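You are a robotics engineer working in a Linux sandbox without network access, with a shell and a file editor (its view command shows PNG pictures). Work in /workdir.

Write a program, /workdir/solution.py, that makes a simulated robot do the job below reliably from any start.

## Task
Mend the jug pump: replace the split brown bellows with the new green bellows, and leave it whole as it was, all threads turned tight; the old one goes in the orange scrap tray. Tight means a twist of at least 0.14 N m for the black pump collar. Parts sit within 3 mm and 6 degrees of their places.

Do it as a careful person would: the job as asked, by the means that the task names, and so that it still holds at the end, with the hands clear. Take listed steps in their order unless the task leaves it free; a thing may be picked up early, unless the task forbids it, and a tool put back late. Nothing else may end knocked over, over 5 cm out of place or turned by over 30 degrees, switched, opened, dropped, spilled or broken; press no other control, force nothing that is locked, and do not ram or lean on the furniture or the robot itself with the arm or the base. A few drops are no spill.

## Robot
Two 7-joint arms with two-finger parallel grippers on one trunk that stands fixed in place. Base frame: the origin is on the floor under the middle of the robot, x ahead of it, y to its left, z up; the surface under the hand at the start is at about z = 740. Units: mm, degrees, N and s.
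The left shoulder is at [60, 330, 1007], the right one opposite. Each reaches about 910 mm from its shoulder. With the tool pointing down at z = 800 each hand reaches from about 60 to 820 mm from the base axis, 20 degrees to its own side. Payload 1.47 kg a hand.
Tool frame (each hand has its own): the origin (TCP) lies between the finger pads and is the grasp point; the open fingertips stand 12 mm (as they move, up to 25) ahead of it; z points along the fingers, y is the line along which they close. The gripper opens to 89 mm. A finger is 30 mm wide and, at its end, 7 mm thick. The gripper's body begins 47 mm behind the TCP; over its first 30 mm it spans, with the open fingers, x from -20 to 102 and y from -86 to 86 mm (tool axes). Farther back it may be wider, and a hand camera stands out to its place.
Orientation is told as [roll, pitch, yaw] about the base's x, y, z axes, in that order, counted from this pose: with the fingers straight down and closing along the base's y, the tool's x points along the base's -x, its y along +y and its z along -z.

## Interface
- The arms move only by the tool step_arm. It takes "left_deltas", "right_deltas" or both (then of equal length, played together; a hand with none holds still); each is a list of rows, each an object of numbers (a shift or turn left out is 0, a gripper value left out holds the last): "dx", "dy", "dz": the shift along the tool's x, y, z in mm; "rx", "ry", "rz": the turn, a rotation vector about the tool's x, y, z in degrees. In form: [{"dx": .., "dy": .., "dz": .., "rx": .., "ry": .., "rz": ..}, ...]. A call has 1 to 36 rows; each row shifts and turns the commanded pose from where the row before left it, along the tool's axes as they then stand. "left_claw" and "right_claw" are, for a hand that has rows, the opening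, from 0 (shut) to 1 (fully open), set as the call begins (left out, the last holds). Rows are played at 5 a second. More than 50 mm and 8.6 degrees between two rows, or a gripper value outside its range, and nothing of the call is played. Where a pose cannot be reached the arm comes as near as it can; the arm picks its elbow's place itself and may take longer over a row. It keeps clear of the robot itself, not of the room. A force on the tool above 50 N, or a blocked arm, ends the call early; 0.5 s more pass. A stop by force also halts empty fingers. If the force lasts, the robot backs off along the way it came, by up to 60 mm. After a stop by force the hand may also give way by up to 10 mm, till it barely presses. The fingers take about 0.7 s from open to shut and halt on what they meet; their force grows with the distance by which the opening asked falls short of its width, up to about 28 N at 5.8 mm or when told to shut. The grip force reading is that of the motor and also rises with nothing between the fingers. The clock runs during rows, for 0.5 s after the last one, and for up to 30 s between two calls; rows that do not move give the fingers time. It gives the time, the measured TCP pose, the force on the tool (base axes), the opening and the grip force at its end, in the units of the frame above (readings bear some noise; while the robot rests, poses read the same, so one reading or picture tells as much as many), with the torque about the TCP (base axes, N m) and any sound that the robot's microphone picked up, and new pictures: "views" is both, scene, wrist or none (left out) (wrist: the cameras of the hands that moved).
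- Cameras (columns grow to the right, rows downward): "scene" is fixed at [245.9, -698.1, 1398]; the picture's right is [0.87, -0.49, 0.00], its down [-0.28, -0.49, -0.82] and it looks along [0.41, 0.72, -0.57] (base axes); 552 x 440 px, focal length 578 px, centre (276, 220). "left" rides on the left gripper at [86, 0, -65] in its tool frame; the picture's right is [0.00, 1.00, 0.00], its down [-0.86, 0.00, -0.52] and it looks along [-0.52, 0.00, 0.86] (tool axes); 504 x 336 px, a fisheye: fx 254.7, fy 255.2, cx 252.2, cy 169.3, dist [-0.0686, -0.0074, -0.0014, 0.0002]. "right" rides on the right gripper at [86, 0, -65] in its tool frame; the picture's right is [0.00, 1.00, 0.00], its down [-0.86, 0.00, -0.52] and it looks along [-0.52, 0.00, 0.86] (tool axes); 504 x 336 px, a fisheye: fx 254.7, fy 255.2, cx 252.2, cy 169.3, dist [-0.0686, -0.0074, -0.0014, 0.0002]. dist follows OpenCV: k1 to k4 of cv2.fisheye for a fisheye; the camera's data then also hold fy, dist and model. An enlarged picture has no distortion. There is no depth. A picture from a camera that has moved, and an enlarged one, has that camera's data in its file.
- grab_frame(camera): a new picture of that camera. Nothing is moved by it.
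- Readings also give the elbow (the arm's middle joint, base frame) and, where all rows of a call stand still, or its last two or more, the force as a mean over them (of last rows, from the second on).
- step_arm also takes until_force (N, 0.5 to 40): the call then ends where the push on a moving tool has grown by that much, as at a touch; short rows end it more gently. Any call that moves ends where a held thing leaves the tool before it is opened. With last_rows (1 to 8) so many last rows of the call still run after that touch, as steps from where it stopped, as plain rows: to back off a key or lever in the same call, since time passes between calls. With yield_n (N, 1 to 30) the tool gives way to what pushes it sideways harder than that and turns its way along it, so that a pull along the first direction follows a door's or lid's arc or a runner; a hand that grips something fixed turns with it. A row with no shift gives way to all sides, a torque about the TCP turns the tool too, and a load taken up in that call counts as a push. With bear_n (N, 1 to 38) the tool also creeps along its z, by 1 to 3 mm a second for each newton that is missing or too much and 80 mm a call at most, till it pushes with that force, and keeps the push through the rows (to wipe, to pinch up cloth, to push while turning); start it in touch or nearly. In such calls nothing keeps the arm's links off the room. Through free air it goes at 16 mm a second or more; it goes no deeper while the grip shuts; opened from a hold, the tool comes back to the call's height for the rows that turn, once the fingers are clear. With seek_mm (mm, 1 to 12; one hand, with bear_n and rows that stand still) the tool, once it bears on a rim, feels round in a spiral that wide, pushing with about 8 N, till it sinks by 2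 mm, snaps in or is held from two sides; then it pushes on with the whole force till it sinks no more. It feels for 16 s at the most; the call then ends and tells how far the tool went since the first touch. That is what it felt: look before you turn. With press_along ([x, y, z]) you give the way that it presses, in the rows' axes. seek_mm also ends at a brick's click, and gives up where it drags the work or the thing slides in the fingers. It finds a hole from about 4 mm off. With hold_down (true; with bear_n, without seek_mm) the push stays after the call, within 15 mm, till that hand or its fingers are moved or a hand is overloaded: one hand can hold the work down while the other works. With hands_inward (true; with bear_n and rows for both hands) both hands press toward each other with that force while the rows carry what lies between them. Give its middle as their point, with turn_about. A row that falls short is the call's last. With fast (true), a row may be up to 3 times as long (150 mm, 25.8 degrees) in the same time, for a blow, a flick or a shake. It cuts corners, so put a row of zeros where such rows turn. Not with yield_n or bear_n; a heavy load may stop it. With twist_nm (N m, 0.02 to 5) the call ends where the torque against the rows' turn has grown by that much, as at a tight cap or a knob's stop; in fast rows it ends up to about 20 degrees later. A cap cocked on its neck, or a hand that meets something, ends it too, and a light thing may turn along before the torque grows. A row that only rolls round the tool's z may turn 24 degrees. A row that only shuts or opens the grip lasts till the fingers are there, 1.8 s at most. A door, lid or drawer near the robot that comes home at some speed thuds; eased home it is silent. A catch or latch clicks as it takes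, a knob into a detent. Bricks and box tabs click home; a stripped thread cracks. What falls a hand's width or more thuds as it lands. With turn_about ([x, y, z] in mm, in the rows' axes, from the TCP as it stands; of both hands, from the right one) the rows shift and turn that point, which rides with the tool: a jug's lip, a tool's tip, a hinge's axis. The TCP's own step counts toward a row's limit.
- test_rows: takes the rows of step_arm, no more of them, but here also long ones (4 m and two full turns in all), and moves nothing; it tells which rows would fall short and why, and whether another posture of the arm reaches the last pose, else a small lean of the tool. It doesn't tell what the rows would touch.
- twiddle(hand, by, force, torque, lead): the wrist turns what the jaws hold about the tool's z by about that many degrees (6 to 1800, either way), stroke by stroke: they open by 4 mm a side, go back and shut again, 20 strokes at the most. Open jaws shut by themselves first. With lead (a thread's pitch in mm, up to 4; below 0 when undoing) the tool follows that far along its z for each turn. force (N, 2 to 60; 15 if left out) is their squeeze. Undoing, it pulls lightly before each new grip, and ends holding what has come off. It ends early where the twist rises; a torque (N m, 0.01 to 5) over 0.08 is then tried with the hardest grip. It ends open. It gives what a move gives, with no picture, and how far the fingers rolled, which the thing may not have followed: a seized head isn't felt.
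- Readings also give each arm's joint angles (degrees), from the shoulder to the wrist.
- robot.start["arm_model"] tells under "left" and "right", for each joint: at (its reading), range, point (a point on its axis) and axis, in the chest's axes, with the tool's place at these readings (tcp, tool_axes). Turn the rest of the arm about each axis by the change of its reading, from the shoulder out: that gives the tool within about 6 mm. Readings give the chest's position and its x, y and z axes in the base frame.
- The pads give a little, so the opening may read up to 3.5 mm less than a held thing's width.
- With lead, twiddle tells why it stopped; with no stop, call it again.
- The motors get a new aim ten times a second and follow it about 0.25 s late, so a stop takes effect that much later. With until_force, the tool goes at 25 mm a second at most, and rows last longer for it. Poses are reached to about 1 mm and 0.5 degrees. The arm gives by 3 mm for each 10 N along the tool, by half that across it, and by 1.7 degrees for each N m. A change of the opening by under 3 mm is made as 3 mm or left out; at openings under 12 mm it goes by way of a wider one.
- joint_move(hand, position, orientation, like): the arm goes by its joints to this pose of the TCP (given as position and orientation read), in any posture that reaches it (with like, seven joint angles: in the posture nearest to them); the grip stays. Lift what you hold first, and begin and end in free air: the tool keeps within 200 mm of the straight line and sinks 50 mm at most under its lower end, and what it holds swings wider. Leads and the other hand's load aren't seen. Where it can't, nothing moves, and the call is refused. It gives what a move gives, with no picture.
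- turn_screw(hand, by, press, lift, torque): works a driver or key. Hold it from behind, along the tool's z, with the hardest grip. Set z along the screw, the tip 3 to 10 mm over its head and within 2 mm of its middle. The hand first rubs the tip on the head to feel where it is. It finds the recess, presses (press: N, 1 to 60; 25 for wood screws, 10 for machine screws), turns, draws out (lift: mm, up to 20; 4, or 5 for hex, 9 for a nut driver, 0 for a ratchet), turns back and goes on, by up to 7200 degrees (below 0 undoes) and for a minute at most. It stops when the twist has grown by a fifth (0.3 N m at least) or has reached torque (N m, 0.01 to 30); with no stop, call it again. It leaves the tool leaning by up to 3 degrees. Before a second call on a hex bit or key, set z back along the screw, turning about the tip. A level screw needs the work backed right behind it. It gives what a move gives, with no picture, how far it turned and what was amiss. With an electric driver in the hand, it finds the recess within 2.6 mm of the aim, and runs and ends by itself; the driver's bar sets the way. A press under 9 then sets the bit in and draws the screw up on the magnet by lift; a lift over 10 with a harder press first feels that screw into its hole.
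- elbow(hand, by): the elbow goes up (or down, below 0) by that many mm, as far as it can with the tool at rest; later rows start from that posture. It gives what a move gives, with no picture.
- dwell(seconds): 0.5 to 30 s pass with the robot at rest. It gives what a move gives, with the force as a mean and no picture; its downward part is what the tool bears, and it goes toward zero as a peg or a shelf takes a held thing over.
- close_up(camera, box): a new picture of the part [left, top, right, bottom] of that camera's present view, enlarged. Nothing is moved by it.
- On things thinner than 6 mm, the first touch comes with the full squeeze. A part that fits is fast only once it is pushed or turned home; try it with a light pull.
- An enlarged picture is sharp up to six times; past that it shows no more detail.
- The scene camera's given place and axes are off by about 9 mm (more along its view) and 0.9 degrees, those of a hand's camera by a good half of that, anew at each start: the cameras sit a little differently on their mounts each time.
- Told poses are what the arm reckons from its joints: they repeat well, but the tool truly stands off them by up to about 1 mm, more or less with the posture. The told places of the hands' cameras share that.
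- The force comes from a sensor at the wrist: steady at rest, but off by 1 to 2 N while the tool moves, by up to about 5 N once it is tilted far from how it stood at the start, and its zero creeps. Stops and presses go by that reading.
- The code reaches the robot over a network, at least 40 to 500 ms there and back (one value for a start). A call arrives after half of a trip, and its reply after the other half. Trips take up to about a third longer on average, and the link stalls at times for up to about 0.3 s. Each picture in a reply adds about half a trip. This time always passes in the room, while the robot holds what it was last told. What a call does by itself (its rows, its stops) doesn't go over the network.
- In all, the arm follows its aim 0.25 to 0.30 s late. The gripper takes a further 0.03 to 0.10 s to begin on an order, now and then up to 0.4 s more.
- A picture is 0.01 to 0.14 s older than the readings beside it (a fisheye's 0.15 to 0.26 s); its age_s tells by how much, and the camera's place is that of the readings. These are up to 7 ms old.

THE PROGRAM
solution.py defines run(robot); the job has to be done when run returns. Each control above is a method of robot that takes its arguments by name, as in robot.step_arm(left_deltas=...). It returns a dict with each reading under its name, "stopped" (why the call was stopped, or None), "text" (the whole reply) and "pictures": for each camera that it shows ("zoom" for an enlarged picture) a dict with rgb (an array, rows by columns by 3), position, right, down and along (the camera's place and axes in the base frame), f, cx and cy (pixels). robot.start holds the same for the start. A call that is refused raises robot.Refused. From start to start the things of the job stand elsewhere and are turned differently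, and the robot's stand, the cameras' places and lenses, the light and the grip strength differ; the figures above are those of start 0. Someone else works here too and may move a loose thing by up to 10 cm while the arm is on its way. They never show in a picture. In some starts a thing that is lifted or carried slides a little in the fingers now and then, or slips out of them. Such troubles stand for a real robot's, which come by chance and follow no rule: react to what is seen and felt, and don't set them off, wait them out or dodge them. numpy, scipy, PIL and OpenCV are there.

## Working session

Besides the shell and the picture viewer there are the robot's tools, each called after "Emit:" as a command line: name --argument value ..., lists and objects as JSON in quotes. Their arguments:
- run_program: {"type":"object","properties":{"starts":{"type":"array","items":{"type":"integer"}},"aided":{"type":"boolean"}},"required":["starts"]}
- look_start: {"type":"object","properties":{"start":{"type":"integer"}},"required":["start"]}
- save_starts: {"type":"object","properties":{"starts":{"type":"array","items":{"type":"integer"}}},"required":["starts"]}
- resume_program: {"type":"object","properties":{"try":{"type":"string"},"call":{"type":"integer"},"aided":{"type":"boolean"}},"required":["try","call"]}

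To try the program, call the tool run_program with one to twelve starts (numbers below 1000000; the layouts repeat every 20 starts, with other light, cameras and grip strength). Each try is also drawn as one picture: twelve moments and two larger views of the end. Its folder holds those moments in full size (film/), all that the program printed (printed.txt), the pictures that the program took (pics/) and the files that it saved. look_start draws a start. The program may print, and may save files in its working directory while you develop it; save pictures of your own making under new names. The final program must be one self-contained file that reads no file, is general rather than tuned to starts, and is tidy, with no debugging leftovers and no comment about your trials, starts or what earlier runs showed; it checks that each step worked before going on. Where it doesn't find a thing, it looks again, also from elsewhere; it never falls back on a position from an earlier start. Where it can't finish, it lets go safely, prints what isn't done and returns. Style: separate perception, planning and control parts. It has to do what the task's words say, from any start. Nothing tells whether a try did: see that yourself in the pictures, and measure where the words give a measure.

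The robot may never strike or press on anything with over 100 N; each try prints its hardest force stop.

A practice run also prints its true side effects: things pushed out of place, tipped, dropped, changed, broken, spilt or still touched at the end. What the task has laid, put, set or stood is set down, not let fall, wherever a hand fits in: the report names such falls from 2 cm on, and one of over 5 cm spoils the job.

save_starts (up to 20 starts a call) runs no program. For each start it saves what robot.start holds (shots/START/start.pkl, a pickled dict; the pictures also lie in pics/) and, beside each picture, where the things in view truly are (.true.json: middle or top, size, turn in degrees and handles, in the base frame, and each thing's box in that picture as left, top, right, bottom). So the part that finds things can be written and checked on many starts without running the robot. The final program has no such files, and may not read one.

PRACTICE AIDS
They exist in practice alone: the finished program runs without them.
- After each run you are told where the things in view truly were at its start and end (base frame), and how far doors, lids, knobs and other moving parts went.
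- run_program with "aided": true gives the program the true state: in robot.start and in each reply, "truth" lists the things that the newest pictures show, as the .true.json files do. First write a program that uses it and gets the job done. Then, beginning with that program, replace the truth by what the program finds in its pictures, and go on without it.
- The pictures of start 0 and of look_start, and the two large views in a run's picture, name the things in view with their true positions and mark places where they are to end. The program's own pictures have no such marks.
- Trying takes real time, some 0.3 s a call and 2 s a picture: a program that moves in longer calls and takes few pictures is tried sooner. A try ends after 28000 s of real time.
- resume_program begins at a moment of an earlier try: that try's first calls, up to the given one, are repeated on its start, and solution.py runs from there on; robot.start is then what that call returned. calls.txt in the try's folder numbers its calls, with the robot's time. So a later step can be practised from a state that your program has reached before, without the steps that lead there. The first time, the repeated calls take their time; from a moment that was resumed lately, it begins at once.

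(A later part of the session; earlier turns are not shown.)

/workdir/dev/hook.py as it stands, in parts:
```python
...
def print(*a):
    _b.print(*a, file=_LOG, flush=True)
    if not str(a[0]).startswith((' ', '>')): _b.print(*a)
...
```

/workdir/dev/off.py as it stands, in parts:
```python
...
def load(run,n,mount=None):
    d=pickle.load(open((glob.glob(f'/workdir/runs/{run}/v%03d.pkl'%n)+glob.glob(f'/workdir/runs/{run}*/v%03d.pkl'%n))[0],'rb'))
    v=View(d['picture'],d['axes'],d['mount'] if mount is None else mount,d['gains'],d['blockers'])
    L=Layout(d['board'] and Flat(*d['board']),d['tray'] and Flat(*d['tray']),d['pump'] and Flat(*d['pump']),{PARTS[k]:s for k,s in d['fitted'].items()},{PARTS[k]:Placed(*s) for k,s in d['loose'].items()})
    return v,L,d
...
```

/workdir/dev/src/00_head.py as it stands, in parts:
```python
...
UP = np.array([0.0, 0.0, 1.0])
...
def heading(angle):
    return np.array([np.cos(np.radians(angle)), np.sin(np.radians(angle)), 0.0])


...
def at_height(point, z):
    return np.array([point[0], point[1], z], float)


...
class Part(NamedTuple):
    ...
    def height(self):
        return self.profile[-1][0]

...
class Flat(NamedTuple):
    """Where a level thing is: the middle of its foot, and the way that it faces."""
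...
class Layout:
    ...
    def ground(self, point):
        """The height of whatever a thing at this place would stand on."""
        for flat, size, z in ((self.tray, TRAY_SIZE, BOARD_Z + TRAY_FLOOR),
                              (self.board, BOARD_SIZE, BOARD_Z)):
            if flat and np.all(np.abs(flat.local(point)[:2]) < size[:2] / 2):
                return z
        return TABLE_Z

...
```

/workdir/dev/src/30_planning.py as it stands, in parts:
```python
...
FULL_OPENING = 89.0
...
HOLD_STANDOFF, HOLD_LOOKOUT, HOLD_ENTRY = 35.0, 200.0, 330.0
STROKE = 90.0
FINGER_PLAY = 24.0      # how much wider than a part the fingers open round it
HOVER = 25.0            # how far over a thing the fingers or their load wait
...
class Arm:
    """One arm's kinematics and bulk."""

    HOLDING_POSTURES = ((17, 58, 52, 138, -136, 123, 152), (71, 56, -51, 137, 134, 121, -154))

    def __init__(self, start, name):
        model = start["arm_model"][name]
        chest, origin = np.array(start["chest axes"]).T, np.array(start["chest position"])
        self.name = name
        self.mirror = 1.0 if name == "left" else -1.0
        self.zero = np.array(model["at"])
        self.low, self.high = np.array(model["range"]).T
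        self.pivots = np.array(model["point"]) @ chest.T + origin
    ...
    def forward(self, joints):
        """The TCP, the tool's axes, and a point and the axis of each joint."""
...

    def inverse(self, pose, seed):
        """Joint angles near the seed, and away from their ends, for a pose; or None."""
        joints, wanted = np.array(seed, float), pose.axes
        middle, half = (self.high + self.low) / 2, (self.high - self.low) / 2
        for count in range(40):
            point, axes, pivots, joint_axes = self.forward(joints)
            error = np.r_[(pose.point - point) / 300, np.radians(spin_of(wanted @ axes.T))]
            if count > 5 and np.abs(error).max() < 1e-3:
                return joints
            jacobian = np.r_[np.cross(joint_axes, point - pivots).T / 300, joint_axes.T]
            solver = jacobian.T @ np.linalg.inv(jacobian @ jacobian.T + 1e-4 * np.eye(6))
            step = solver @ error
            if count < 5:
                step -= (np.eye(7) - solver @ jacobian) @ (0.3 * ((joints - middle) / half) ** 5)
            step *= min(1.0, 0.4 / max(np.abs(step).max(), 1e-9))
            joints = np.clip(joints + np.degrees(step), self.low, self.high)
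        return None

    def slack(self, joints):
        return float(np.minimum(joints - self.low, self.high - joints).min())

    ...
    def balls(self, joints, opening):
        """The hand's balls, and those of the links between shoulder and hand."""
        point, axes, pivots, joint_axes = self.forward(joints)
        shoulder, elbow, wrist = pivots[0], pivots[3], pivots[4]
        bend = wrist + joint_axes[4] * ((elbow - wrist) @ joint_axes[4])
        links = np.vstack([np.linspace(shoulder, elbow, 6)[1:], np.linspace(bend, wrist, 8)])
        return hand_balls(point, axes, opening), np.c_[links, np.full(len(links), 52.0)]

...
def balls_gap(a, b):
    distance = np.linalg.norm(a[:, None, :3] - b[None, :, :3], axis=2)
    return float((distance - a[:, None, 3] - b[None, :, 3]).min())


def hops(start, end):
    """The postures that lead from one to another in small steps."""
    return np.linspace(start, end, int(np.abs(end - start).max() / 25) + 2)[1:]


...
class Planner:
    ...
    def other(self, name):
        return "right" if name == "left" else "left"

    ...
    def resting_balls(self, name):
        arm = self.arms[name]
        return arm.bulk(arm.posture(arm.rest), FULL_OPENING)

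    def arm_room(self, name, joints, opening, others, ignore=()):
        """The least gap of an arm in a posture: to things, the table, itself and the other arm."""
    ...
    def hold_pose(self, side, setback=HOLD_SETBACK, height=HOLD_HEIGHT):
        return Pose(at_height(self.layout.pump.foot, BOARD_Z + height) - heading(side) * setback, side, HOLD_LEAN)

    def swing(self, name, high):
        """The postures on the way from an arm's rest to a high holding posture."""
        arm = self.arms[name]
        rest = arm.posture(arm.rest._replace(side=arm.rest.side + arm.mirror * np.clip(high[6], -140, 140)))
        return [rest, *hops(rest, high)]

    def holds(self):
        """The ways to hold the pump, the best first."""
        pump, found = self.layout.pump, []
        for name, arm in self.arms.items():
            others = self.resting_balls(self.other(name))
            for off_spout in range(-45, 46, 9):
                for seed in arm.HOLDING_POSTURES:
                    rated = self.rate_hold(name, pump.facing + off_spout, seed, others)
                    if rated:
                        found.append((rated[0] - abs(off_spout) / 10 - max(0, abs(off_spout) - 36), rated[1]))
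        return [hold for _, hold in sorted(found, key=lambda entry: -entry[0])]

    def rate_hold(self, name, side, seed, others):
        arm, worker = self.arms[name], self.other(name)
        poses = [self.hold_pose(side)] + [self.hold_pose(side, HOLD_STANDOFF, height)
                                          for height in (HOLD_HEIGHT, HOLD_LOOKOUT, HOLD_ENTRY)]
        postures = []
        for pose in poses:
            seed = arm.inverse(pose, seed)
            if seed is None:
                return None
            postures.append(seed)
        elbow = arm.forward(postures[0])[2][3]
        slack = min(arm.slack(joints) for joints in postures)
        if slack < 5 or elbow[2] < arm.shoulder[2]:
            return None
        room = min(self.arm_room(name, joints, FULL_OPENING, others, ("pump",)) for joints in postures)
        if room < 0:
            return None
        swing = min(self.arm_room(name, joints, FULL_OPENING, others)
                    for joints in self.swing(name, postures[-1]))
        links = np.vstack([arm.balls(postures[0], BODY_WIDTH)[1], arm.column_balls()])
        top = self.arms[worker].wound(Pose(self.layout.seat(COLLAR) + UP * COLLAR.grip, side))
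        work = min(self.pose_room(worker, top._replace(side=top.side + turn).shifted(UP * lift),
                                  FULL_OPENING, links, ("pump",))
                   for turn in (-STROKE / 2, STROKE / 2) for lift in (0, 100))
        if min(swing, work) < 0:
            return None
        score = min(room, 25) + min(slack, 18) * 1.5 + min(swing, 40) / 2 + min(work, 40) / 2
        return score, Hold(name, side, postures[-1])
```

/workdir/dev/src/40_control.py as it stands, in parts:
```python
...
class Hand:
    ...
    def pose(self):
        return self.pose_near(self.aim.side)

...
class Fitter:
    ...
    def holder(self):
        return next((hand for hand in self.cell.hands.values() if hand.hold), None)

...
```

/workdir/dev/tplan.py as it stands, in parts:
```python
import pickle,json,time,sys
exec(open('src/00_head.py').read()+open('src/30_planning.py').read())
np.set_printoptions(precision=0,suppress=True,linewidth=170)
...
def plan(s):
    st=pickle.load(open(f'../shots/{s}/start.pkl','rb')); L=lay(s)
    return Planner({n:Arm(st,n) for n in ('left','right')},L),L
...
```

View /workdir/pics/m19.png

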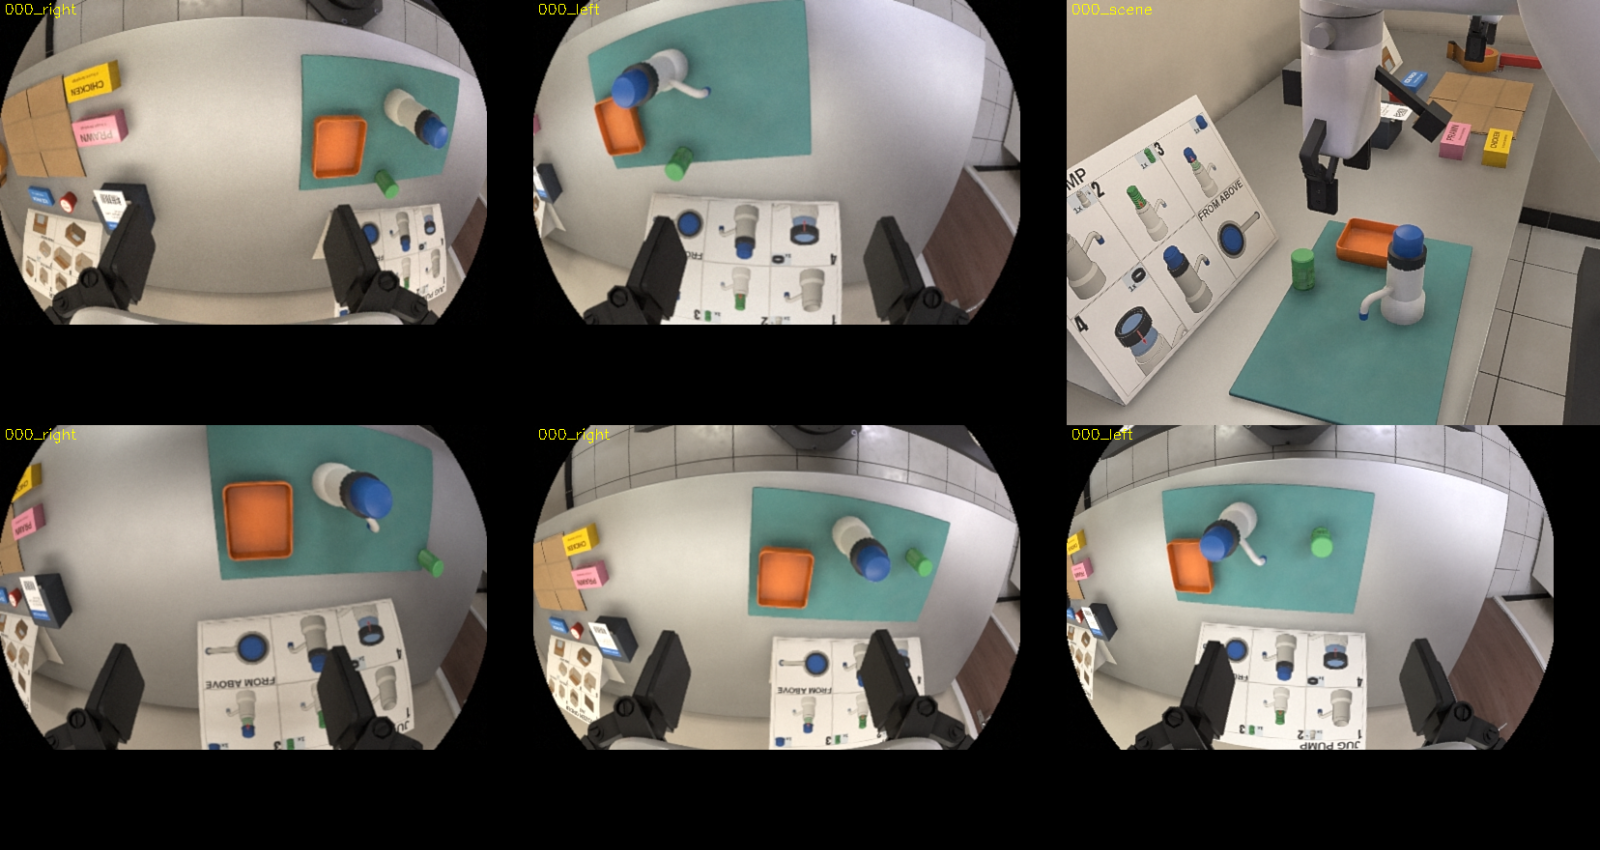

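```bash
cd /workdir/dev; cp -r src src_018; python3 - <<'E'
import re
p='src/30_planning.py'; s=open(p).read()
s=s.replace('''    HOLDING_POSTURES = ((17, 58, 52, 138, -136, 123, 152), (71, 56, -51, 137, 134, 121, -154))
''','''    # Postures with the hand level and its camera on top, the handiest first.
    HOLDING_POSTURES = ((17, 58, 52, 138, -136, 123, 152), (71, 56, -51, 137, 134, 121, -154),
                        (-80, 64, 56, 160, 122, 48, 140), (-88, 80, 62, 147, 24, 30, -135))
''')
old=s[s.index("            for off_spout in range(-45, 46, 9):"):s.index("    def rate_hold")]
new='''            for off_spout in range(-45, 46, 9):
                for rank, seed in enumerate(arm.HOLDING_POSTURES):
                    rated = self.rate_hold(name, pump.facing + off_spout, seed, others)
                    cost = abs(off_spout) / 10 + max(0, abs(off_spout) - 36) + 8 * rank
                    if rated:
                        found.append((rated[0] - cost, rated[1]))
        return [hold for _, hold in sorted(found, key=lambda entry: -entry[0])]

'''
s=s.replace(old,new)
s=s.replace('''        if slack < 5 or elbow[2] < arm.shoulder[2]:
            return None
        room = min(self.arm_room(name, joints, FULL_OPENING, others, ("pump",)) for joints in postures)
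        if room < 0:
            return None
''','''        if slack < 5 or elbow[2] < arm.shoulder[2] - 30:
            return None
        room = min(self.arm_room(name, joints, FULL_OPENING, others, ("pump",)) for joints in postures)
        crowding = 90 - min(balls_gap(np.vstack(arm.balls(joints, FULL_OPENING)), others) for joints in postures)
        if room < 0 or crowding > 50:
            return None
''')
s=s.replace('''        score = min(room, 25) + min(slack, 18) * 1.5 + min(swing, 40) / 2 + min(work, 40) / 2
''','''        score = min(room, 25) + min(slack, 18) * 1.5 + min(swing, 40) / 2 + min(work, 40) / 2 - max(crowding, 0)
''')
open(p,'w').write(s)
E
cat > /tmp/th.py <<'E'
exec(open('tplan.py').read().split("if __name__")[0])
for s in range(20):
    P,L=plan(s); t=time.time(); H=P.holds(); t=time.time()-t
    def d(h):
        A=P.arms[h.holder]; z=min((lambda b:(b[:,2]-b[:,3]).min())(np.vstack(A.balls(q,89))) for q in P.swing(h.holder,h.high))
        return '%s%d q1=%d q5=%d z%d'%(h.holder[0],h.side,h.high[0],h.high[4],z)
    print(s,len(H),L.pump.foot[:2],round(L.pump.facing),' | '.join(d(h) for h in H[:4]),'%.1fs'%t)
E
python3 /tmp/th.py
```

```text
0 8 [583. -64.] -7 l11 q1=6 q5=-114 z1004 | l20 q1=17 q5=-111 z1000 | r2 q1=-28 q5=-123 z1011 | l2 q1=-3 q5=-117 z1008 0.7s
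1 6 [366.  48.] -11 r7 q1=-22 q5=-114 z897 | r-2 q1=-8 q5=-107 z937 | r16 q1=-37 q5=-120 z855 | r25 q1=-51 q5=-127 z817 0.7s
2 8 [409. -18.] 2 l2 q1=-24 q5=-111 z915 | l-7 q1=-39 q5=-118 z874 | r-7 q1=-25 q5=-109 z909 | l11 q1=-10 q5=-104 z952 0.8s
3 11 [404. -41.] 34 l-2 q1=-24 q5=-112 z916 | l7 q1=-9 q5=-106 z954 | l16 q1=6 q5=-101 z980 | l-11 q1=-39 q5=-119 z877 0.8s
4 12 [473.  68.] -35 r-26 q1=25 q5=-104 z999 | r-17 q1=12 q5=-106 z1001 | r-35 q1=35 q5=-101 z995 | r-8 q1=-1 q5=-109 z989 0.7s
5 4 [354. -28.] -21 l-3 q1=-18 q5=-110 z900 | l-12 q1=-31 q5=-117 z857 | l-21 q1=-46 q5=-123 z814 | r6 q1=-32 q5=-113 z848 0.8s
6 7 [382.  50.] 25 r7 q1=-25 q5=-114 z899 | r16 q1=-40 q5=-121 z859 | r-2 q1=-11 q5=-108 z939 | r25 q1=-54 q5=-129 z821 0.8s
7 4 [357.  21.] 28 r1 q1=-17 q5=-109 z904 | r19 q1=-45 q5=-122 z817 | r10 q1=-30 q5=-116 z861 | l-8 q1=-35 q5=-115 z841 0.8s
8 12 [420. -78.] 31 l4 q1=-3 q5=-108 z973 | l-5 q1=-22 q5=-113 z947 | l13 q1=12 q5=-104 z992 | l-14 q1=-40 q5=-120 z914 0.8s
9 5 [ 332. -150.] 14 l-13 q1=0 q5=-111 z962 | l-22 q1=-19 q5=-117 z934 | l-4 q1=17 q5=-108 z982 | l-31 q1=-33 q5=-126 z897 0.7s
10 13 [542.  59.] 2 l2 q1=-60 q5=-124 z902 | r2 q1=-17 q5=-114 z1011 | r-7 q1=-3 q5=-112 z1004 | r11 q1=-26 q5=-119 z1011 0.8s
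11 8 [415.  88.] 40 r22 q1=-45 q5=-128 z880 | r13 q1=-35 q5=-117 z929 | r4 q1=-15 q5=-111 z958 | r31 q1=14 q5=-137 z1011 0.8s
12 9 [378. 155.] 52 r25 q1=-34 q5=-121 z958 | r16 q1=-12 q5=-113 z976 | r34 q1=10 q5=-128 z1011 | r79 q1=100 q5=129 z1011 0.7s
13 6 [430. 150.] 4 r4 q1=8 q5=-112 z996 | r13 q1=-7 q5=-114 z998 | r22 q1=-17 q5=-112 z1010 | r31 q1=-6 q5=-131 z1011 0.8s
14 6 [408. 124.] 12 r12 q1=-19 q5=-113 z971 | r3 q1=1 q5=-110 z982 | r21 q1=-39 q5=-122 z943 | r30 q1=5 q5=-128 z1011 0.8s
15 4 [307.  62.] 31 r22 q1=-28 q5=-119 z843 | r13 q1=-14 q5=-113 z886 | r4 q1=-2 q5=-106 z927 | r31 q1=-44 q5=-125 z802 0.8s
16 3 [341.  19.] 21 r12 q1=-29 q5=-116 z853 | r3 q1=-16 q5=-109 z896 | l-6 q1=-27 q5=-112 z857 0.8s
17 6 [378. 108.] -9 r0 q1=4 q5=-108 z972 | r9 q1=-13 q5=-112 z946 | r18 q1=-32 q5=-119 z914 | r27 q1=-42 q5=-129 z871 0.7s
18 2 [ 361. -126.] 47 l2 q1=15 q5=-106 z985 | l11 q1=29 q5=-103 z1001 0.8s
19 0 [ 427. -163.] 63  0.8s
```

```bash
cd /workdir/dev; cat > /tmp/t19d.py <<'E'
exec(open('tplan.py').read().split("if __name__")[0])
for s,name,side,k in ((19,'right',45,2),(19,'right',63,3),(18,'right',56,2),(18,'right',74,3)):
    P,L=plan(s); A=P.arms[name]; oth=P.resting_balls(P.other(name)); seed=A.HOLDING_POSTURES[k]
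    print(s,name,side,k)
    for p in [P.hold_pose(side)]+[P.hold_pose(side,35,h) for h in (64,200,330)]:
        seed=A.inverse(p,seed)
        if seed is None: print('none'); break
        print('  ',seed,round(A.slack(seed)),A.forward(seed)[2][3])
    if seed is None: continue
    for q in P.swing(name,seed):
        p,ax,piv,_=A.forward(q); b=np.vstack(A.balls(q,89))
        print('    sw',q,p,ax[:,2].round(1).tolist(),'low %.0f'%(b[:,2]-b[:,3]).min(),'room',P.arm_room(name,q,89,oth))
E
python3 /tmp/t19d.py
```

```text
19 right 45 2
   [-86.  68.  60. 157. 117.  37. 142.] 24 [ 127. -607. 1094.]
   [-96.  70.  60. 160. 108.  31. 145.] 21 [  75. -618. 1082.]
   [-114.   74.   98.  166.  137.   12.  146.] 15 [  -6. -607. 1095.]
   [-117.   72.  128.  157.  164.   -1.  147.] 11 [ -26. -588. 1128.]
    sw [-14. -29.   3. 127.   1.  82. 139.] [ 385. -387. 1070.] [0.0, -0.0, -1.0] low 1011 room 208.02812023010313
    sw [-28. -15.  21. 131.  24.  70. 140.] [ 440. -303.  968.] [-0.0, 0.3, -0.9] low 940 room 92.07876837848403
    sw [-43.  -0.  38. 136.  48.  58. 141.] [ 471. -239.  891.] [0.0, 0.6, -0.8] low 849 room 16.33402517528896
    sw [-58.  14.  56. 140.  71.  46. 142.] [ 491. -196.  856.] [0.2, 0.8, -0.6] low 805 room 24.77078757999191
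    sw [-73.  29.  74. 144.  94.  35. 144.] [ 502. -174.  862.] [0.4, 0.8, -0.4] low 809 room 2.116550439081962
    sw [-88.  43.  92. 148. 117.  23. 145.] [ 495. -168.  908.] [0.6, 0.8, -0.3] low 864 room -35.02906044946326
    sw [-103.   58.  110.  153.  140.   11.  146.] [ 465. -174.  986.] [0.7, 0.7, -0.2] low 945 room 55.40982338250751
    sw [-117.   72.  128.  157.  164.   -1.  147.] [ 402. -188. 1078.] [0.7, 0.7, -0.1] low 979 room 73.75968744573879
19 right 63 3
   [-101.   94.   61.  160.   20.    2. -139.] 21 [  51. -624.  959.]
   [-108.   90.   58.  161.   12.    9. -134.] 20 [  13. -623.  981.]
   [-116.   84.   86.  171.   17.    8. -111.] 10 [ -20. -615. 1036.]
   [-119.   82.  117.  169.   24.   12.  -86.] 12 [ -39. -603. 1073.]
    sw [-10. -29.  -0. 127.  -0.  82. -86.] [ 385. -387. 1070.] [-0.0, 0.0, -1.0] low 1011 room 195.41769109643383
    sw [-32.  -7.  23. 135.   5.  68. -86.] [ 393. -369.  889.] [-0.3, 0.1, -1.0] low 863 room 88.49855467252705
    sw [-53.  15.  47. 144.   9.  54. -86.] [ 342. -296.  767.] [-0.4, 0.4, -0.8] low 729 room 24.497463779182212
    sw [-75.  37.  70. 152.  14.  40. -86.] [ 328. -183.  775.] [-0.3, 0.7, -0.6] low 735 room -15.305427153073033
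    sw [-97.  60.  94. 160.  19.  26. -86.] [ 376. -131.  903.] [0.0, 0.9, -0.4] low 871 room -20.8662117376175
    sw [-119.   82.  117.  169.   24.   12.  -86.] [ 411. -194. 1078.] [0.5, 0.9, -0.1] low 968 room 63.12032057343046
18 right 56 2
   [-85.  66.  58. 163. 106.  35. 147.] 18 [ 128. -603. 1102.]
   [-95.  64.  58. 166.  95.  32. 155.] 15 [  82. -608. 1111.]
   [-118.   82.  104.  175.  116.    3.  168.] 6 [ -32. -608. 1060.]
   [-114.   81.  132.  161.  159.   -9.  153.] 16 [ -19. -605. 1087.]
    sw [-14. -29.   3. 127.   1.  82. 139.] [ 385. -387. 1070.] [-0.0, 0.0, -1.0] low 1012 room 208.02827388282043
    sw [-28. -13.  21. 132.  24.  69. 141.] [ 439. -299.  956.] [-0.1, 0.3, -0.9] low 929 room 121.4504114550897
    sw [-42.   2.  40. 137.  46.  56. 143.] [ 461. -227.  871.] [-0.0, 0.6, -0.8] low 829 room 52.289558652264496
    sw [-57.  18.  58. 142.  69.  43. 145.] [ 469. -172.  835.] [0.1, 0.8, -0.6] low 784 room 5.8216204253639035
    sw [-71.  34.  76. 146.  91.  30. 147.] [ 468. -138.  848.] [0.3, 0.9, -0.4] low 798 room 7.117008742054821
    sw [-85.  50.  95. 151. 114.  17. 149.] [ 452. -124.  906.] [0.5, 0.8, -0.3] low 865 room -23.510565327850873
    sw [-100.   65.  113.  156.  137.    4.  151.] [ 413. -133.  993.] [0.5, 0.8, -0.2] low 951 room 64.62990712959356
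    sw [-114.   81.  132.  161.  159.   -9.  153.] [ 341. -155. 1078.] [0.6, 0.8, -0.1] low 971 room 52.24890904280065
18 right 74 3
   [ -99.   87.   57.  164.   18.   10. -140.] 17 [  59. -627.  993.]
   [-106.   83.   55.  165.   10.   17. -134.] 16 [  21. -625. 1015.]
   [-121.   80.   87.  175.   16.   20. -110.] 6 [ -42. -605. 1058.]
   [-123.   85.  119.  173.   22.   24.  -84.] 8 [ -60. -597. 1057.]
    sw [-10. -29.  -0. 127.  -0.  82. -84.] [ 385. -387. 1070.] [0.0, -0.0, -1.0] low 1012 room 195.7037334671494
    sw [-32.  -6.  24. 136.   4.  70. -84.] [ 375. -369.  882.] [-0.3, 0.1, -0.9] low 852 room 106.78563244847624
    sw [-55.  17.  47. 145.   9.  59. -84.] [ 306. -288.  766.] [-0.5, 0.4, -0.8] low 724 room 0.9870423805305961
    sw [-78.  40.  71. 155.  13.  47. -84.] [ 281. -169.  789.] [-0.4, 0.7, -0.5] low 743 room -17.299965009488247
    sw [-101.   62.   95.  164.   18.   35.  -84.] [ 320. -113.  921.] [-0.1, 0.9, -0.3] low 885 room -15.730630460949442
    sw [-123.   85.  119.  173.   22.   24.  -84.] [ 351. -160. 1078.] [0.3, 1.0, -0.1] low 965 room 43.557547845444475
```

```bash
cd /workdir/dev; python3 - <<'E'
p='src/30_planning.py'; s=open(p).read()
s=s.replace('''    def inverse(self, pose, seed):
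        """Joint angles near the seed, and away from their ends, for a pose; or None."""
        joints, wanted = np.array(seed, float), pose.axes
''','''    def inverse(self, pose, seed):
        return self.solve(pose.point, pose.axes, seed)

    def lifted(self, joints, z):
        """A like posture with the TCP at least at a height, if there is one."""
        point, axes = self.forward(joints)[:2]
        higher = self.solve(at_height(point, z), axes, joints) if point[2] < z else None
        return joints if higher is None else higher

    def solve(self, goal, wanted, seed):
        """Joint angles near the seed, and away from their ends, for a TCP and tool axes; or None."""
        joints = np.array(seed, float)
''')
s=s.replace("error = np.r_[(pose.point - point) / 300,","error = np.r_[(goal - point) / 300,")
s=s.replace('''        return [rest, *hops(rest, high)]
''','''        return [rest, *(arm.lifted(joints, SWING_Z) for joints in hops(rest, high)[:-1]), high]
''')
s=s.replace("STROKE = 90.0\n","SWING_Z = 1000.0\nSTROKE = 90.0\n")
open(p,'w').write(s)
E
python3 /tmp/t19d.py; python3 /tmp/th.py
```

```text
19 right 45 2
   [-86.  68.  60. 157. 117.  37. 142.] 24 [ 127. -607. 1094.]
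   [-96.  70.  60. 160. 108.  31. 145.] 21 [  75. -618. 1082.]
   [-114.   74.   98.  166.  137.   12.  146.] 15 [  -6. -607. 1095.]
   [-117.   72.  128.  157.  164.   -1.  147.] 11 [ -26. -588. 1128.]
    sw [-14. -29.   3. 127.   1.  82. 139.] [ 385. -387. 1070.] [0.0, -0.0, -1.0] low 1011 room 208.02812023010313
    sw [-32. -16.  23. 127.  25.  76. 140.] [ 440. -303. 1000.] [-0.0, 0.3, -0.9] low 972 room 119.08394402075767
    sw [-49. -13.  39. 127.  48.  77. 148.] [ 471. -239. 1000.] [0.0, 0.6, -0.8] low 958 room 100.6585632772591
    sw [-69. -20.  57. 135.  76.  80. 158.] [ 491. -196. 1000.] [0.2, 0.8, -0.6] low 949 room 59.917393650221626
    sw [-73.  29.  74. 144.  94.  35. 144.] [ 502. -174.  862.] [0.4, 0.8, -0.4] low 809 room 2.116550439081962
    sw [-93.  58. 111. 144. 122.  -1. 146.] [ 495. -168. 1000.] [0.6, 0.8, -0.3] low 956 room 55.369314162047885
    sw [-102.   61.  110.  151.  147.    7.  139.] [ 465. -174. 1000.] [0.7, 0.7, -0.2] low 959 room 69.59124618549038
    sw [-117.   72.  128.  157.  164.   -1.  147.] [ 402. -188. 1078.] [0.7, 0.7, -0.1] low 979 room 73.75968744573879
19 right 63 3
   [-101.   94.   61.  160.   20.    2. -139.] 21 [  51. -624.  959.]
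   [-108.   90.   58.  161.   12.    9. -134.] 20 [  13. -623.  981.]
   [-116.   84.   86.  171.   17.    8. -111.] 10 [ -20. -615. 1036.]
   [-119.   82.  117.  169.   24.   12.  -86.] 12 [ -39. -603. 1073.]
    sw [-10. -29.  -0. 127.  -0.  82. -86.] [ 385. -387. 1070.] [-0.0, 0.0, -1.0] low 1011 room 195.41769109643383
    sw [-32. -14.  22. 123.   6.  87. -88.] [ 393. -369. 1000.] [-0.3, 0.1, -1.0] low 974 room 174.92662955963937
    sw [-63. -23.  48. 126.  27. 103. -98.] [ 342. -296. 1000.] [-0.4, 0.4, -0.8] low 962 room 122.44075624299484
    sw [-118.   42.  124.  144.   17.   72.  -62.] [ 328. -183. 1000.] [-0.3, 0.7, -0.6] low 959 room 68.40524973998163
    sw [-108.   60.  114.  158.   21.   36.  -72.] [ 376. -131. 1000.] [0.0, 0.9, -0.4] low 968 room 67.01300628886918
    sw [-119.   82.  117.  169.   24.   12.  -86.] [ 411. -194. 1078.] [0.5, 0.9, -0.1] low 968 room 63.12032057343046
18 right 56 2
   [-85.  66.  58. 163. 106.  35. 147.] 18 [ 128. -603. 1102.]
   [-95.  64.  58. 166.  95.  32. 155.] 15 [  82. -608. 1111.]
   [-118.   82.  104.  175.  116.    3.  168.] 6 [ -32. -608. 1060.]
   [-114.   81.  132.  161.  159.   -9.  153.] 16 [ -19. -605. 1087.]
    sw [-14. -29.   3. 127.   1.  82. 139.] [ 385. -387. 1070.] [-0.0, 0.0, -1.0] low 1012 room 208.02827388282043
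    sw [-32. -16.  23. 127.  24.  76. 142.] [ 439. -299. 1000.] [-0.1, 0.3, -0.9] low 972 room 148.3248494744571
    sw [-49. -13.  40. 127.  47.  79. 151.] [ 461. -227. 1000.] [-0.0, 0.6, -0.8] low 958 room 140.44390557328293
    sw [-69. -25.  58. 136.  77.  86. 161.] [ 469. -172. 1000.] [0.1, 0.8, -0.6] low 949 room 87.76320577015744
    sw [-71.  34.  76. 146.  91.  30. 147.] [ 468. -138.  848.] [0.3, 0.9, -0.4] low 798 room 7.117008742054821
    sw [-87.  65. 113. 145. 123.  -7. 147.] [ 452. -124. 1000.] [0.5, 0.8, -0.3] low 959 room 61.19947765696486
    sw [-98.  68. 112. 154. 145.   1. 141.] [ 413. -133. 1000.] [0.5, 0.8, -0.2] low 959 room 72.12067719652839
    sw [-114.   81.  132.  161.  159.   -9.  153.] [ 341. -155. 1078.] [0.6, 0.8, -0.1] low 971 room 52.24890904280065
18 right 74 3
   [ -99.   87.   57.  164.   18.   10. -140.] 17 [  59. -627.  993.]
   [-106.   83.   55.  165.   10.   17. -134.] 16 [  21. -625. 1015.]
   [-121.   80.   87.  175.   16.   20. -110.] 6 [ -42. -605. 1058.]
   [-123.   85.  119.  173.   22.   24.  -84.] 8 [ -60. -597. 1057.]
    sw [-10. -29.  -0. 127.  -0.  82. -84.] [ 385. -387. 1070.] [0.0, -0.0, -1.0] low 1012 room 195.7037334671494
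    sw [-33. -14.  22. 123.   6.  91. -86.] [ 375. -369. 1000.] [-0.3, 0.1, -0.9] low 971 room 187.60784205634337
    sw [-64. -25.  48. 129.  27. 109. -98.] [ 306. -288. 1000.] [-0.5, 0.4, -0.8] low 957 room 126.06039523648113
    sw [-118.   46.  123.  148.   19.   76.  -60.] [ 281. -169. 1000.] [-0.4, 0.7, -0.5] low 954 room 63.14963674709375
    sw [-108.   65.  112.  162.   21.   42.  -72.] [ 320. -113. 1000.] [-0.1, 0.9, -0.3] low 965 room 63.76664929013771
    sw [-123.   85.  119.  173.   22.   24.  -84.] [ 351. -160. 1078.] [0.3, 1.0, -0.1] low 965 room 43.557547845444475
0 8 [583. -64.] -7 l11 q1=6 q5=-114 z1004 | l20 q1=17 q5=-111 z1000 | r2 q1=-28 q5=-123 z1011 | l2 q1=-3 q5=-117 z1008 0.7s
1 7 [366.  48.] -11 r16 q1=-37 q5=-120 z959 | r25 q1=-51 q5=-127 z958 | r7 q1=-22 q5=-114 z961 | r-2 q1=-8 q5=-107 z958 0.8s
2 9 [409. -18.] 2 l-7 q1=-39 q5=-118 z960 | r11 q1=-53 q5=-122 z956 | l-16 q1=-53 q5=-125 z960 | r2 q1=-39 q5=-116 z957 0.9s
3 12 [404. -41.] 34 l-2 q1=-24 q5=-112 z965 | r7 q1=-51 q5=-120 z954 | l7 q1=-9 q5=-106 z961 | r16 q1=-67 q5=-127 z953 0.8s
4 14 [473.  68.] -35 r-26 q1=25 q5=-104 z999 | r-17 q1=12 q5=-106 z1001 | r-35 q1=35 q5=-101 z995 | l-8 q1=-72 q5=-129 z958 0.8s
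5 6 [354. -28.] -21 l-21 q1=-46 q5=-123 z955 | l-12 q1=-31 q5=-117 z956 | l-30 q1=-61 q5=-131 z955 | l-3 q1=-18 q5=-110 z960 0.8s
6 8 [382.  50.] 25 r25 q1=-54 q5=-129 z960 | r16 q1=-40 q5=-121 z960 | r7 q1=-25 q5=-114 z963 | r-2 q1=-11 q5=-108 z959 0.9s
7 6 [357.  21.] 28 r19 q1=-45 q5=-122 z954 | r10 q1=-30 q5=-116 z956 | r28 q1=-60 q5=-129 z954 | l-8 q1=-35 q5=-115 z953 0.9s
8 15 [420. -78.] 31 l4 q1=-3 q5=-108 z973 | l-5 q1=-22 q5=-113 z964 | l13 q1=12 q5=-104 z992 | r4 q1=-59 q5=-121 z952 0.9s
9 5 [ 332. -150.] 14 l-13 q1=0 q5=-111 z966 | l-22 q1=-19 q5=-117 z967 | l-4 q1=17 q5=-108 z982 | l-31 q1=-33 q5=-126 z970 0.8s
10 13 [542.  59.] 2 l2 q1=-60 q5=-124 z969 | r2 q1=-17 q5=-114 z1011 | r-7 q1=-3 q5=-112 z1004 | r11 q1=-26 q5=-119 z1011 0.8s
11 9 [415.  88.] 40 r22 q1=-45 q5=-128 z968 | r13 q1=-35 q5=-117 z969 | r4 q1=-15 q5=-111 z963 | r31 q1=14 q5=-137 z1011 0.9s
12 9 [378. 155.] 52 r25 q1=-34 q5=-121 z968 | r16 q1=-12 q5=-113 z976 | r34 q1=10 q5=-128 z1011 | r79 q1=100 q5=129 z1011 0.8s
13 7 [430. 150.] 4 r4 q1=8 q5=-112 z996 | r13 q1=-7 q5=-114 z998 | r22 q1=-17 q5=-112 z1010 | r31 q1=-6 q5=-131 z1011 0.8s
14 7 [408. 124.] 12 r12 q1=-19 q5=-113 z971 | r3 q1=1 q5=-110 z982 | r21 q1=-39 q5=-122 z969 | r30 q1=5 q5=-128 z1011 0.8s
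15 4 [307.  62.] 31 r22 q1=-28 q5=-119 z956 | r31 q1=-44 q5=-125 z955 | r13 q1=-14 q5=-113 z959 | r4 q1=-2 q5=-106 z958 0.8s
16 5 [341.  19.] 21 r21 q1=-45 q5=-122 z953 | r12 q1=-29 q5=-116 z955 | r30 q1=-60 q5=-129 z953 | r3 q1=-16 q5=-109 z959 0.9s
17 8 [378. 108.] -9 r0 q1=4 q5=-108 z972 | r9 q1=-13 q5=-112 z963 | r18 q1=-32 q5=-119 z970 | r27 q1=-42 q5=-129 z967 0.8s
18 3 [ 361. -126.] 47 l2 q1=15 q5=-106 z985 | r56 q1=-113 q5=159 z798 | l11 q1=29 q5=-103 z1001 0.8s
19 1 [ 427. -163.] 63 r45 q1=-117 q5=163 z808 0.9s
```

```bash
cd /workdir/dev; python3 - <<'E'
p='src/30_planning.py'; s=open(p).read()
a=s.index("    def inverse(self, pose, seed):"); b=s.index("        middle, half = (self.high")
s=s[:a]+'''    def lifted(self, joints, z):
        """The nearest posture with the TCP at least at a height."""
        for _ in range(15):
            point, _, pivots, axes = self.forward(joints)
            slope = np.radians(np.cross(axes, point - pivots)[:, 2])
            joints = joints + slope * np.clip(z - point[2], 0, 20) / (slope @ slope)
        return np.clip(joints, self.low, self.high)

    def inverse(self, pose, seed):
        """Joint angles near the seed, and away from their ends, for a pose; or None."""
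        joints, wanted = np.array(seed, float), pose.axes
'''+s[b:]
s=s.replace("error = np.r_[(goal - point) / 300,","error = np.r_[(pose.point - point) / 300,")
open(p,'w').write(s)
E
python3 /tmp/t19d.py | head -26; python3 /tmp/th.py
```

```text
19 right 45 2
   [-86.  68.  60. 157. 117.  37. 142.] 24 [ 127. -607. 1094.]
   [-96.  70.  60. 160. 108.  31. 145.] 21 [  75. -618. 1082.]
   [-114.   74.   98.  166.  137.   12.  146.] 15 [  -6. -607. 1095.]
   [-117.   72.  128.  157.  164.   -1.  147.] 11 [ -26. -588. 1128.]
    sw [-14. -29.   3. 127.   1.  82. 139.] [ 385. -387. 1070.] [0.0, -0.0, -1.0] low 1011 room 208.02812023010313
    sw [-28. -17.  20. 129.  25.  70. 140.] [ 457. -305. 1000.] [0.0, 0.3, -1.0] low 974 room 119.53550931405016
    sw [-43.  -7.  38. 125.  50.  58. 141.] [ 544. -246. 1000.] [0.2, 0.6, -0.8] low 960 room 135.24154112713694
    sw [-58.   9.  60. 124.  75.  50. 142.] [ 593. -172. 1000.] [0.3, 0.8, -0.5] low 945 room 105.03198109011491
    sw [-73.  30.  83. 132.  95.  41. 144.] [ 573. -125. 1000.] [0.4, 0.9, -0.1] low 925 room 64.70020157187368
    sw [-88.  46.  98. 142. 117.  27. 145.] [ 537. -149. 1000.] [0.6, 0.8, -0.0] low 941 room 40.07936339961023
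    sw [-103.   58.  111.  152.  140.   12.  146.] [ 471. -175. 1000.] [0.7, 0.7, -0.1] low 956 room 69.43358459264766
    sw [-117.   72.  128.  157.  164.   -1.  147.] [ 402. -188. 1078.] [0.7, 0.7, -0.1] low 979 room 73.75968744573879
19 right 63 3
   [-101.   94.   61.  160.   20.    2. -139.] 21 [  51. -624.  959.]
   [-108.   90.   58.  161.   12.    9. -134.] 20 [  13. -623.  981.]
   [-116.   84.   86.  171.   17.    8. -111.] 10 [ -20. -615. 1036.]
   [-119.   82.  117.  169.   24.   12.  -86.] 12 [ -39. -603. 1073.]
    sw [-10. -29.  -0. 127.  -0.  82. -86.] [ 385. -387. 1070.] [-0.0, 0.0, -1.0] low 1011 room 195.41769109643383
    sw [-32. -15.  23. 126.   5.  67. -86.] [ 462. -384. 1000.] [0.0, -0.0, -1.0] low 987 room 185.54359167022054
    sw [-53.  -3.  50. 117.  13.  54. -86.] [ 569. -325. 1000.] [0.2, 0.1, -1.0] low 978 room 142.74120717691596
    sw [-75.  50.  96. 134.  23.  46. -86.] [ 438.  -67. 1000.] [-0.2, 0.9, -0.4] low 974 room 80.38867239463991
    sw [-97.  68. 102. 155.  20.  27. -86.] [ 418. -126. 1000.] [0.1, 1.0, -0.2] low 965 room 69.87021478577233
    sw [-119.   82.  117.  169.   24.   12.  -86.] [ 411. -194. 1078.] [0.5, 0.9, -0.1] low 968 room 63.12032057343046
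18 right 56 2
   [-85.  66.  58. 163. 106.  35. 147.] 18 [ 128. -603. 1102.]
0 8 [583. -64.] -7 l11 q1=6 q5=-114 z1004 | l20 q1=17 q5=-111 z1000 | r2 q1=-28 q5=-123 z1011 | l2 q1=-3 q5=-117 z1008 0.8s
1 7 [366.  48.] -11 r16 q1=-37 q5=-120 z960 | r25 q1=-51 q5=-127 z965 | r7 q1=-22 q5=-114 z958 | r-2 q1=-8 q5=-107 z957 0.9s
2 9 [409. -18.] 2 l-7 q1=-39 q5=-118 z960 | r11 q1=-53 q5=-122 z960 | l-16 q1=-53 q5=-125 z963 | r2 q1=-39 q5=-116 z957 0.8s
3 12 [404. -41.] 34 l-2 q1=-24 q5=-112 z959 | r7 q1=-51 q5=-120 z957 | l7 q1=-9 q5=-106 z961 | r16 q1=-67 q5=-127 z962 0.9s
4 14 [473.  68.] -35 r-26 q1=25 q5=-104 z999 | r-17 q1=12 q5=-106 z1001 | r-35 q1=35 q5=-101 z995 | l-8 q1=-72 q5=-129 z966 0.8s
5 6 [354. -28.] -21 l-21 q1=-46 q5=-123 z961 | l-12 q1=-31 q5=-117 z956 | l-30 q1=-61 q5=-131 z964 | l-3 q1=-18 q5=-110 z955 0.9s
6 8 [382.  50.] 25 r25 q1=-54 q5=-129 z966 | r16 q1=-40 q5=-121 z962 | r7 q1=-25 q5=-114 z959 | r-2 q1=-11 q5=-108 z958 0.8s
7 6 [357.  21.] 28 r19 q1=-45 q5=-122 z960 | r10 q1=-30 q5=-116 z955 | r28 q1=-60 q5=-129 z964 | l-8 q1=-35 q5=-115 z952 0.8s
8 15 [420. -78.] 31 l4 q1=-3 q5=-108 z973 | l-5 q1=-22 q5=-113 z962 | l13 q1=12 q5=-104 z992 | r4 q1=-59 q5=-121 z959 0.9s
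9 5 [ 332. -150.] 14 l-13 q1=0 q5=-111 z966 | l-22 q1=-19 q5=-117 z963 | l-4 q1=17 q5=-108 z982 | l-31 q1=-33 q5=-126 z966 0.8s
10 13 [542.  59.] 2 l2 q1=-60 q5=-124 z965 | r2 q1=-17 q5=-114 z1011 | r-7 q1=-3 q5=-112 z1004 | r11 q1=-26 q5=-119 z1011 0.9s
11 9 [415.  88.] 40 r22 q1=-45 q5=-128 z966 | r13 q1=-35 q5=-117 z964 | r4 q1=-15 q5=-111 z963 | r31 q1=14 q5=-137 z1011 0.9s
12 9 [378. 155.] 52 r25 q1=-34 q5=-121 z966 | r16 q1=-12 q5=-113 z976 | r34 q1=10 q5=-128 z1011 | r79 q1=100 q5=129 z1011 0.9s
13 7 [430. 150.] 4 r4 q1=8 q5=-112 z996 | r13 q1=-7 q5=-114 z998 | r22 q1=-17 q5=-112 z1010 | r31 q1=-6 q5=-131 z1011 0.9s
14 7 [408. 124.] 12 r12 q1=-19 q5=-113 z971 | r3 q1=1 q5=-110 z982 | r21 q1=-39 q5=-122 z966 | r30 q1=5 q5=-128 z1011 0.9s
15 4 [307.  62.] 31 r22 q1=-28 q5=-119 z956 | r31 q1=-44 q5=-125 z964 | r13 q1=-14 q5=-113 z955 | r4 q1=-2 q5=-106 z955 0.8s
16 5 [341.  19.] 21 r21 q1=-45 q5=-122 z960 | r12 q1=-29 q5=-116 z953 | r30 q1=-60 q5=-129 z962 | r3 q1=-16 q5=-109 z954 0.9s
17 8 [378. 108.] -9 r0 q1=4 q5=-108 z972 | r9 q1=-13 q5=-112 z962 | r18 q1=-32 q5=-119 z964 | r27 q1=-42 q5=-129 z966 0.8s
18 3 [ 361. -126.] 47 l2 q1=15 q5=-106 z985 | r56 q1=-113 q5=159 z925 | l11 q1=29 q5=-103 z1001 0.8s
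19 1 [ 427. -163.] 63 r45 q1=-117 q5=163 z924 0.8s
```

```bash
cd /workdir/dev; sed -i 's/elbow\[2\] < arm.shoulder\[2\] - 30/elbow[2] < arm.shoulder[2] - 70/' src/30_planning.py; cat > /tmp/th2.py <<'E'
exec(open('tplan.py').read().split("if __name__")[0])
from multiprocessing import Pool
def job(a):
    s,k,big=a; rng=np.random.default_rng(k*100+s); P,L=plan(s)
    for _ in range(100):
        d=heading(rng.uniform(0,360))*(rng.uniform(60,95) if big else rng.uniform(0,5))
        p=Flat(L.pump.foot+d,L.pump.facing+rng.uniform(-4,4))
        if L.ground(p.foot)==748 and P.room(np.array([(*(p.foot+UP*20),40.)]),('pump',))>0: break
    L.pump=p; H=P.holds()
    return s,len(H),(H[0].holder[0]+'%d/%d'%(H[0].side,H[0].high[0]) if H else str(p.foot[:2])+'%d'%p.facing)
with Pool(8) as pool:
    for big,S,n in ((0,(19,18,9,15,16),8),(1,range(20),6)):
        R=pool.map(job,[(s,k,big) for s in S for k in range(n)])
        for s in S: print(s,[(r[1],r[2]) if not big or r[1]==0 else r[1] for r in R if r[0]==s])
E
nproc; python3 /tmp/th2.py; cat jumps.py | head -30; for r in 014 015 016 017 018; do python3 jumps.py $r 2>/dev/null| cut -c1-150; done | head -40
```

```text
2
19 [(3, 'r43/-120'), (2, 'r47/-113'), (2, 'r47/-114'), (3, 'r52/-108'), (2, 'r44/-116'), (2, 'r45/-117'), (2, 'r48/-112'), (2, 'r46/-115')]
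18 [(3, 'l0/12'), (3, 'l0/13'), (1, 'l4/19'), (2, 'l5/21'), (3, 'l0/10'), (3, 'l1/13'), (3, 'l0/13'), (2, 'l2/16')]
9 [(5, 'l-12/1'), (4, 'l-10/5'), (5, 'l-11/2'), (4, 'l-9/7'), (5, 'l-7/9'), (5, 'l-11/1'), (5, 'l-12/1'), (5, 'l-13/1')]
15 [(4, 'r20/-26'), (4, 'r22/-29'), (4, 'r25/-35'), (4, 'r20/-27'), (4, 'r24/-34'), (4, 'r25/-35'), (4, 'r21/-27'), (4, 'r25/-34')]
16 [(4, 'r17/-39'), (4, 'r15/-35'), (5, 'r19/-44'), (5, 'r15/-36'), (5, 'r19/-42'), (4, 'r17/-39'), (4, 'r20/-42'), (5, 'r13/-33')]
0 [14, (0, '[618.  24.]-8'), 13, 13, (0, '[609.  13.]-3'), 13]
1 [11, 11, 15, 5, 6, 16]
2 [9, 11, 6, 9, 8, 11]
3 [12, 8, 10, 10, 9, 4]
4 [16, 16, 9, 8, 11, 14]
5 [7, 4, 11, 5, 10, 11]
6 [6, 13, 13, 13, 14, 6]
7 [9, 2, 8, 12, 12, 7]
8 [8, 9, 9, 5, 5, 9]
9 [7, 4, 4, 5, 4, 3]
10 [9, 9, 15, 12, 13, 15]
11 [9, 9, 8, 9, 8, 8]
12 [9, 10, 6, 7, 6, 7]
13 [13, 11, 8, 7, 12, 5]
14 [12, 10, 12, 12, 6, 5]
15 [(0, '[276. -21.]29'), 1, 5, 9, 1, 1]
16 [1, (0, '[384.  99.]24'), 10, 3, 7, (0, '[414.  59.]17')]
17 [5, 14, 5, 14, 15, 7]
18 [(0, '[292. -76.]45'), 6, 4, 2, (0, '[321. -40.]44'), 7]
19 [(0, '[ 346. -119.]61'), (0, '[ 509. -186.]65'), (0, '[ 400. -228.]65'), 9, 1, 8]
# usage: jumps.py run  -> moves of loose things between views, and slides of held ones
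exec(open('/workdir/dev/off.py').read())
import os,re
K={'black pump collar':'collar','blue pump head':'head','new green bellows':'new bellows','split brown bellows':'old bellows'}
for dr in sorted(glob.glob(f'/workdir/runs/{sys.argv[1]}_start*'),key=lambda s:int(s.split('start')[-1])):
    last={}; carried=set(); out=[]
    for f in sorted(glob.glob(dr+'/v*.pkl')):
        d=pickle.load(open(f,'rb')); n=int(f[-7:-4])
        if d['part']: carried.add(d['part'])
        for k,t in d['truth'].items():
            c=np.array(t['centre'],float); nm=K.get(k,k)
            if nm==d['part']:
                pose=Pose(*d['pose']); part=PARTS[nm]; loc=(c-pose.point)@pose.axes
                if abs(pose.lean)<6 and (abs(loc[2]-(part.grip-part.height/2))>2.5 or abs(loc[0])>3 or t['tilt']>3): out.append(f'v{n} {nm} in hand {loc} tilt {t["tilt"]}')
                last.pop(k,None); continue
            if k in last and np.linalg.norm(c-last[k][1])>9: out.append(f'v{last[k][0]}-{n} {nm} {last[k][1]}->{c} tilt {t["tilt"]}')
            last[k]=(n,c)
    print(os.path.basename(dr),'; '.join(out))
014_start2 
015_start2 
016_start2 
017_start0 v24-25 head [ 450. -167.  768.]->[ 527. -120.  768.] tilt 0
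017_start1 
017_start3 
017_start4 v14 collar in hand [-0.3  0.4  8.8] tilt 0; v22-23 new bellows [518. 280. 759.]->[591. 304. 759.] tilt 90
017_start5 
017_start6 
017_start7 
017_start8 
017_start9 v23 new bellows in hand [ 0.4  0.1 38.5] tilt 1
017_start10 
017_start11 
017_start12 
018_start1 v26-27 new bellows [533. 187. 780.]->[549.  91. 767.] tilt 90
018_start4 v21-22 new bellows [518. 280. 759.]->[545. 340. 759.] tilt 90
018_start5 
018_start13 
018_start14 v26-27 head [468. 210. 768.]->[477. 275. 768.] tilt 0
018_start15 v14 collar in hand [0.3 0.1 9.4] tilt 1; v29-30 head [305.  62. 883.]->[299. 197. 783.] tilt 2; v30 collar in hand [-0.4 -0.1 12.7] tilt 6
018_start16 v24-25 head [459. -12. 768.]->[400. -31. 768.] tilt 0
018_start17 
018_start18 v17 head in hand [-0.2  0.2 12.9] tilt 4
018_start19 
```

```bash
cd /workdir/dev; grep -h "HELD" ../runs/018_start15/log.txt | cut -c1-230 | sed 's/pump.*HELD/HELD/' ; cat > /tmp/h15.py <<'E'
exec(open('/workdir/dev/off.py').read())
ims=[]
for run,n in (('018_start15',14),('018_start15',29),('018_start15',30),('018_start18',17)):
    v,L,d=load(run,n); im=np.clip(v.rgb*255*1.2,0,255).astype('u1')[...,::-1]
    ims.append(cv2.resize(im,None,fx=1.6,fy=1.6,interpolation=cv2.INTER_CUBIC))
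cv2.imwrite('/workdir/pics/h15.png',np.vstack([np.hstack(ims[:2]),np.hstack(ims[2:])]))
E
python3 /tmp/h15.py
```

```text
  look 14 c120 l [300.8 198.8 796.4] 72/0 HELD col [-4.0 -0.0 24.4] tilt 2.6 err [-3.8 -0.2 5.0] true tilt 1 new [0.4 -0.7 0.0] 0 0.2s
  look 17 c150 l [449.3 171.9 803.7] -82/1 HELD hea [-0.6 -0.0 30.2] tilt 0.2 err [-0.3 -0.3 0.5] true tilt 0 0.2s
  look 20 c170 l [382.4 -106.1 869.1] -73/0 HELD old [-0.2 0.0 66.4] tilt 0.0 err [1.2 -0.1 0.3] true tilt 0 0.3s
  look 23 c190 l [271.0 79.5 954.8] -28/0 HELD new [-0.6 0.0 67.1] tilt 0.1 err [0.6 -0.0 0.3] true tilt 1 0.3s
  look 26 c210 l [289.1 98.0 941.9] -68/0 HELD hea [0.1 -0.0 29.9] tilt 0.0 err [1.0 0.3 2.0] true tilt 1 0.1s
  look 29 c230 l [272.9 39.3 948.9] 33/1 HELD col [3.1 0.0 14.9] tilt 4.3 err [4.2 -0.3 -8.0] true tilt 0 old [0.4 -1.6 -0.0] 0 0.2s
  look 30 c264 l [298.6 196.4 787.7] 52/5 HELD col [3.1 0.0 14.9] tilt 0.0 err [4.4 0.0 -7.8] true tilt 6 0.3s
  look 37 c293 l [302.1 199.2 796.5] 32/-0 HELD col [-0.8 -0.0 23.6] tilt 0.1 err [0.2 0.4 0.1] true tilt 0 0.2s
```

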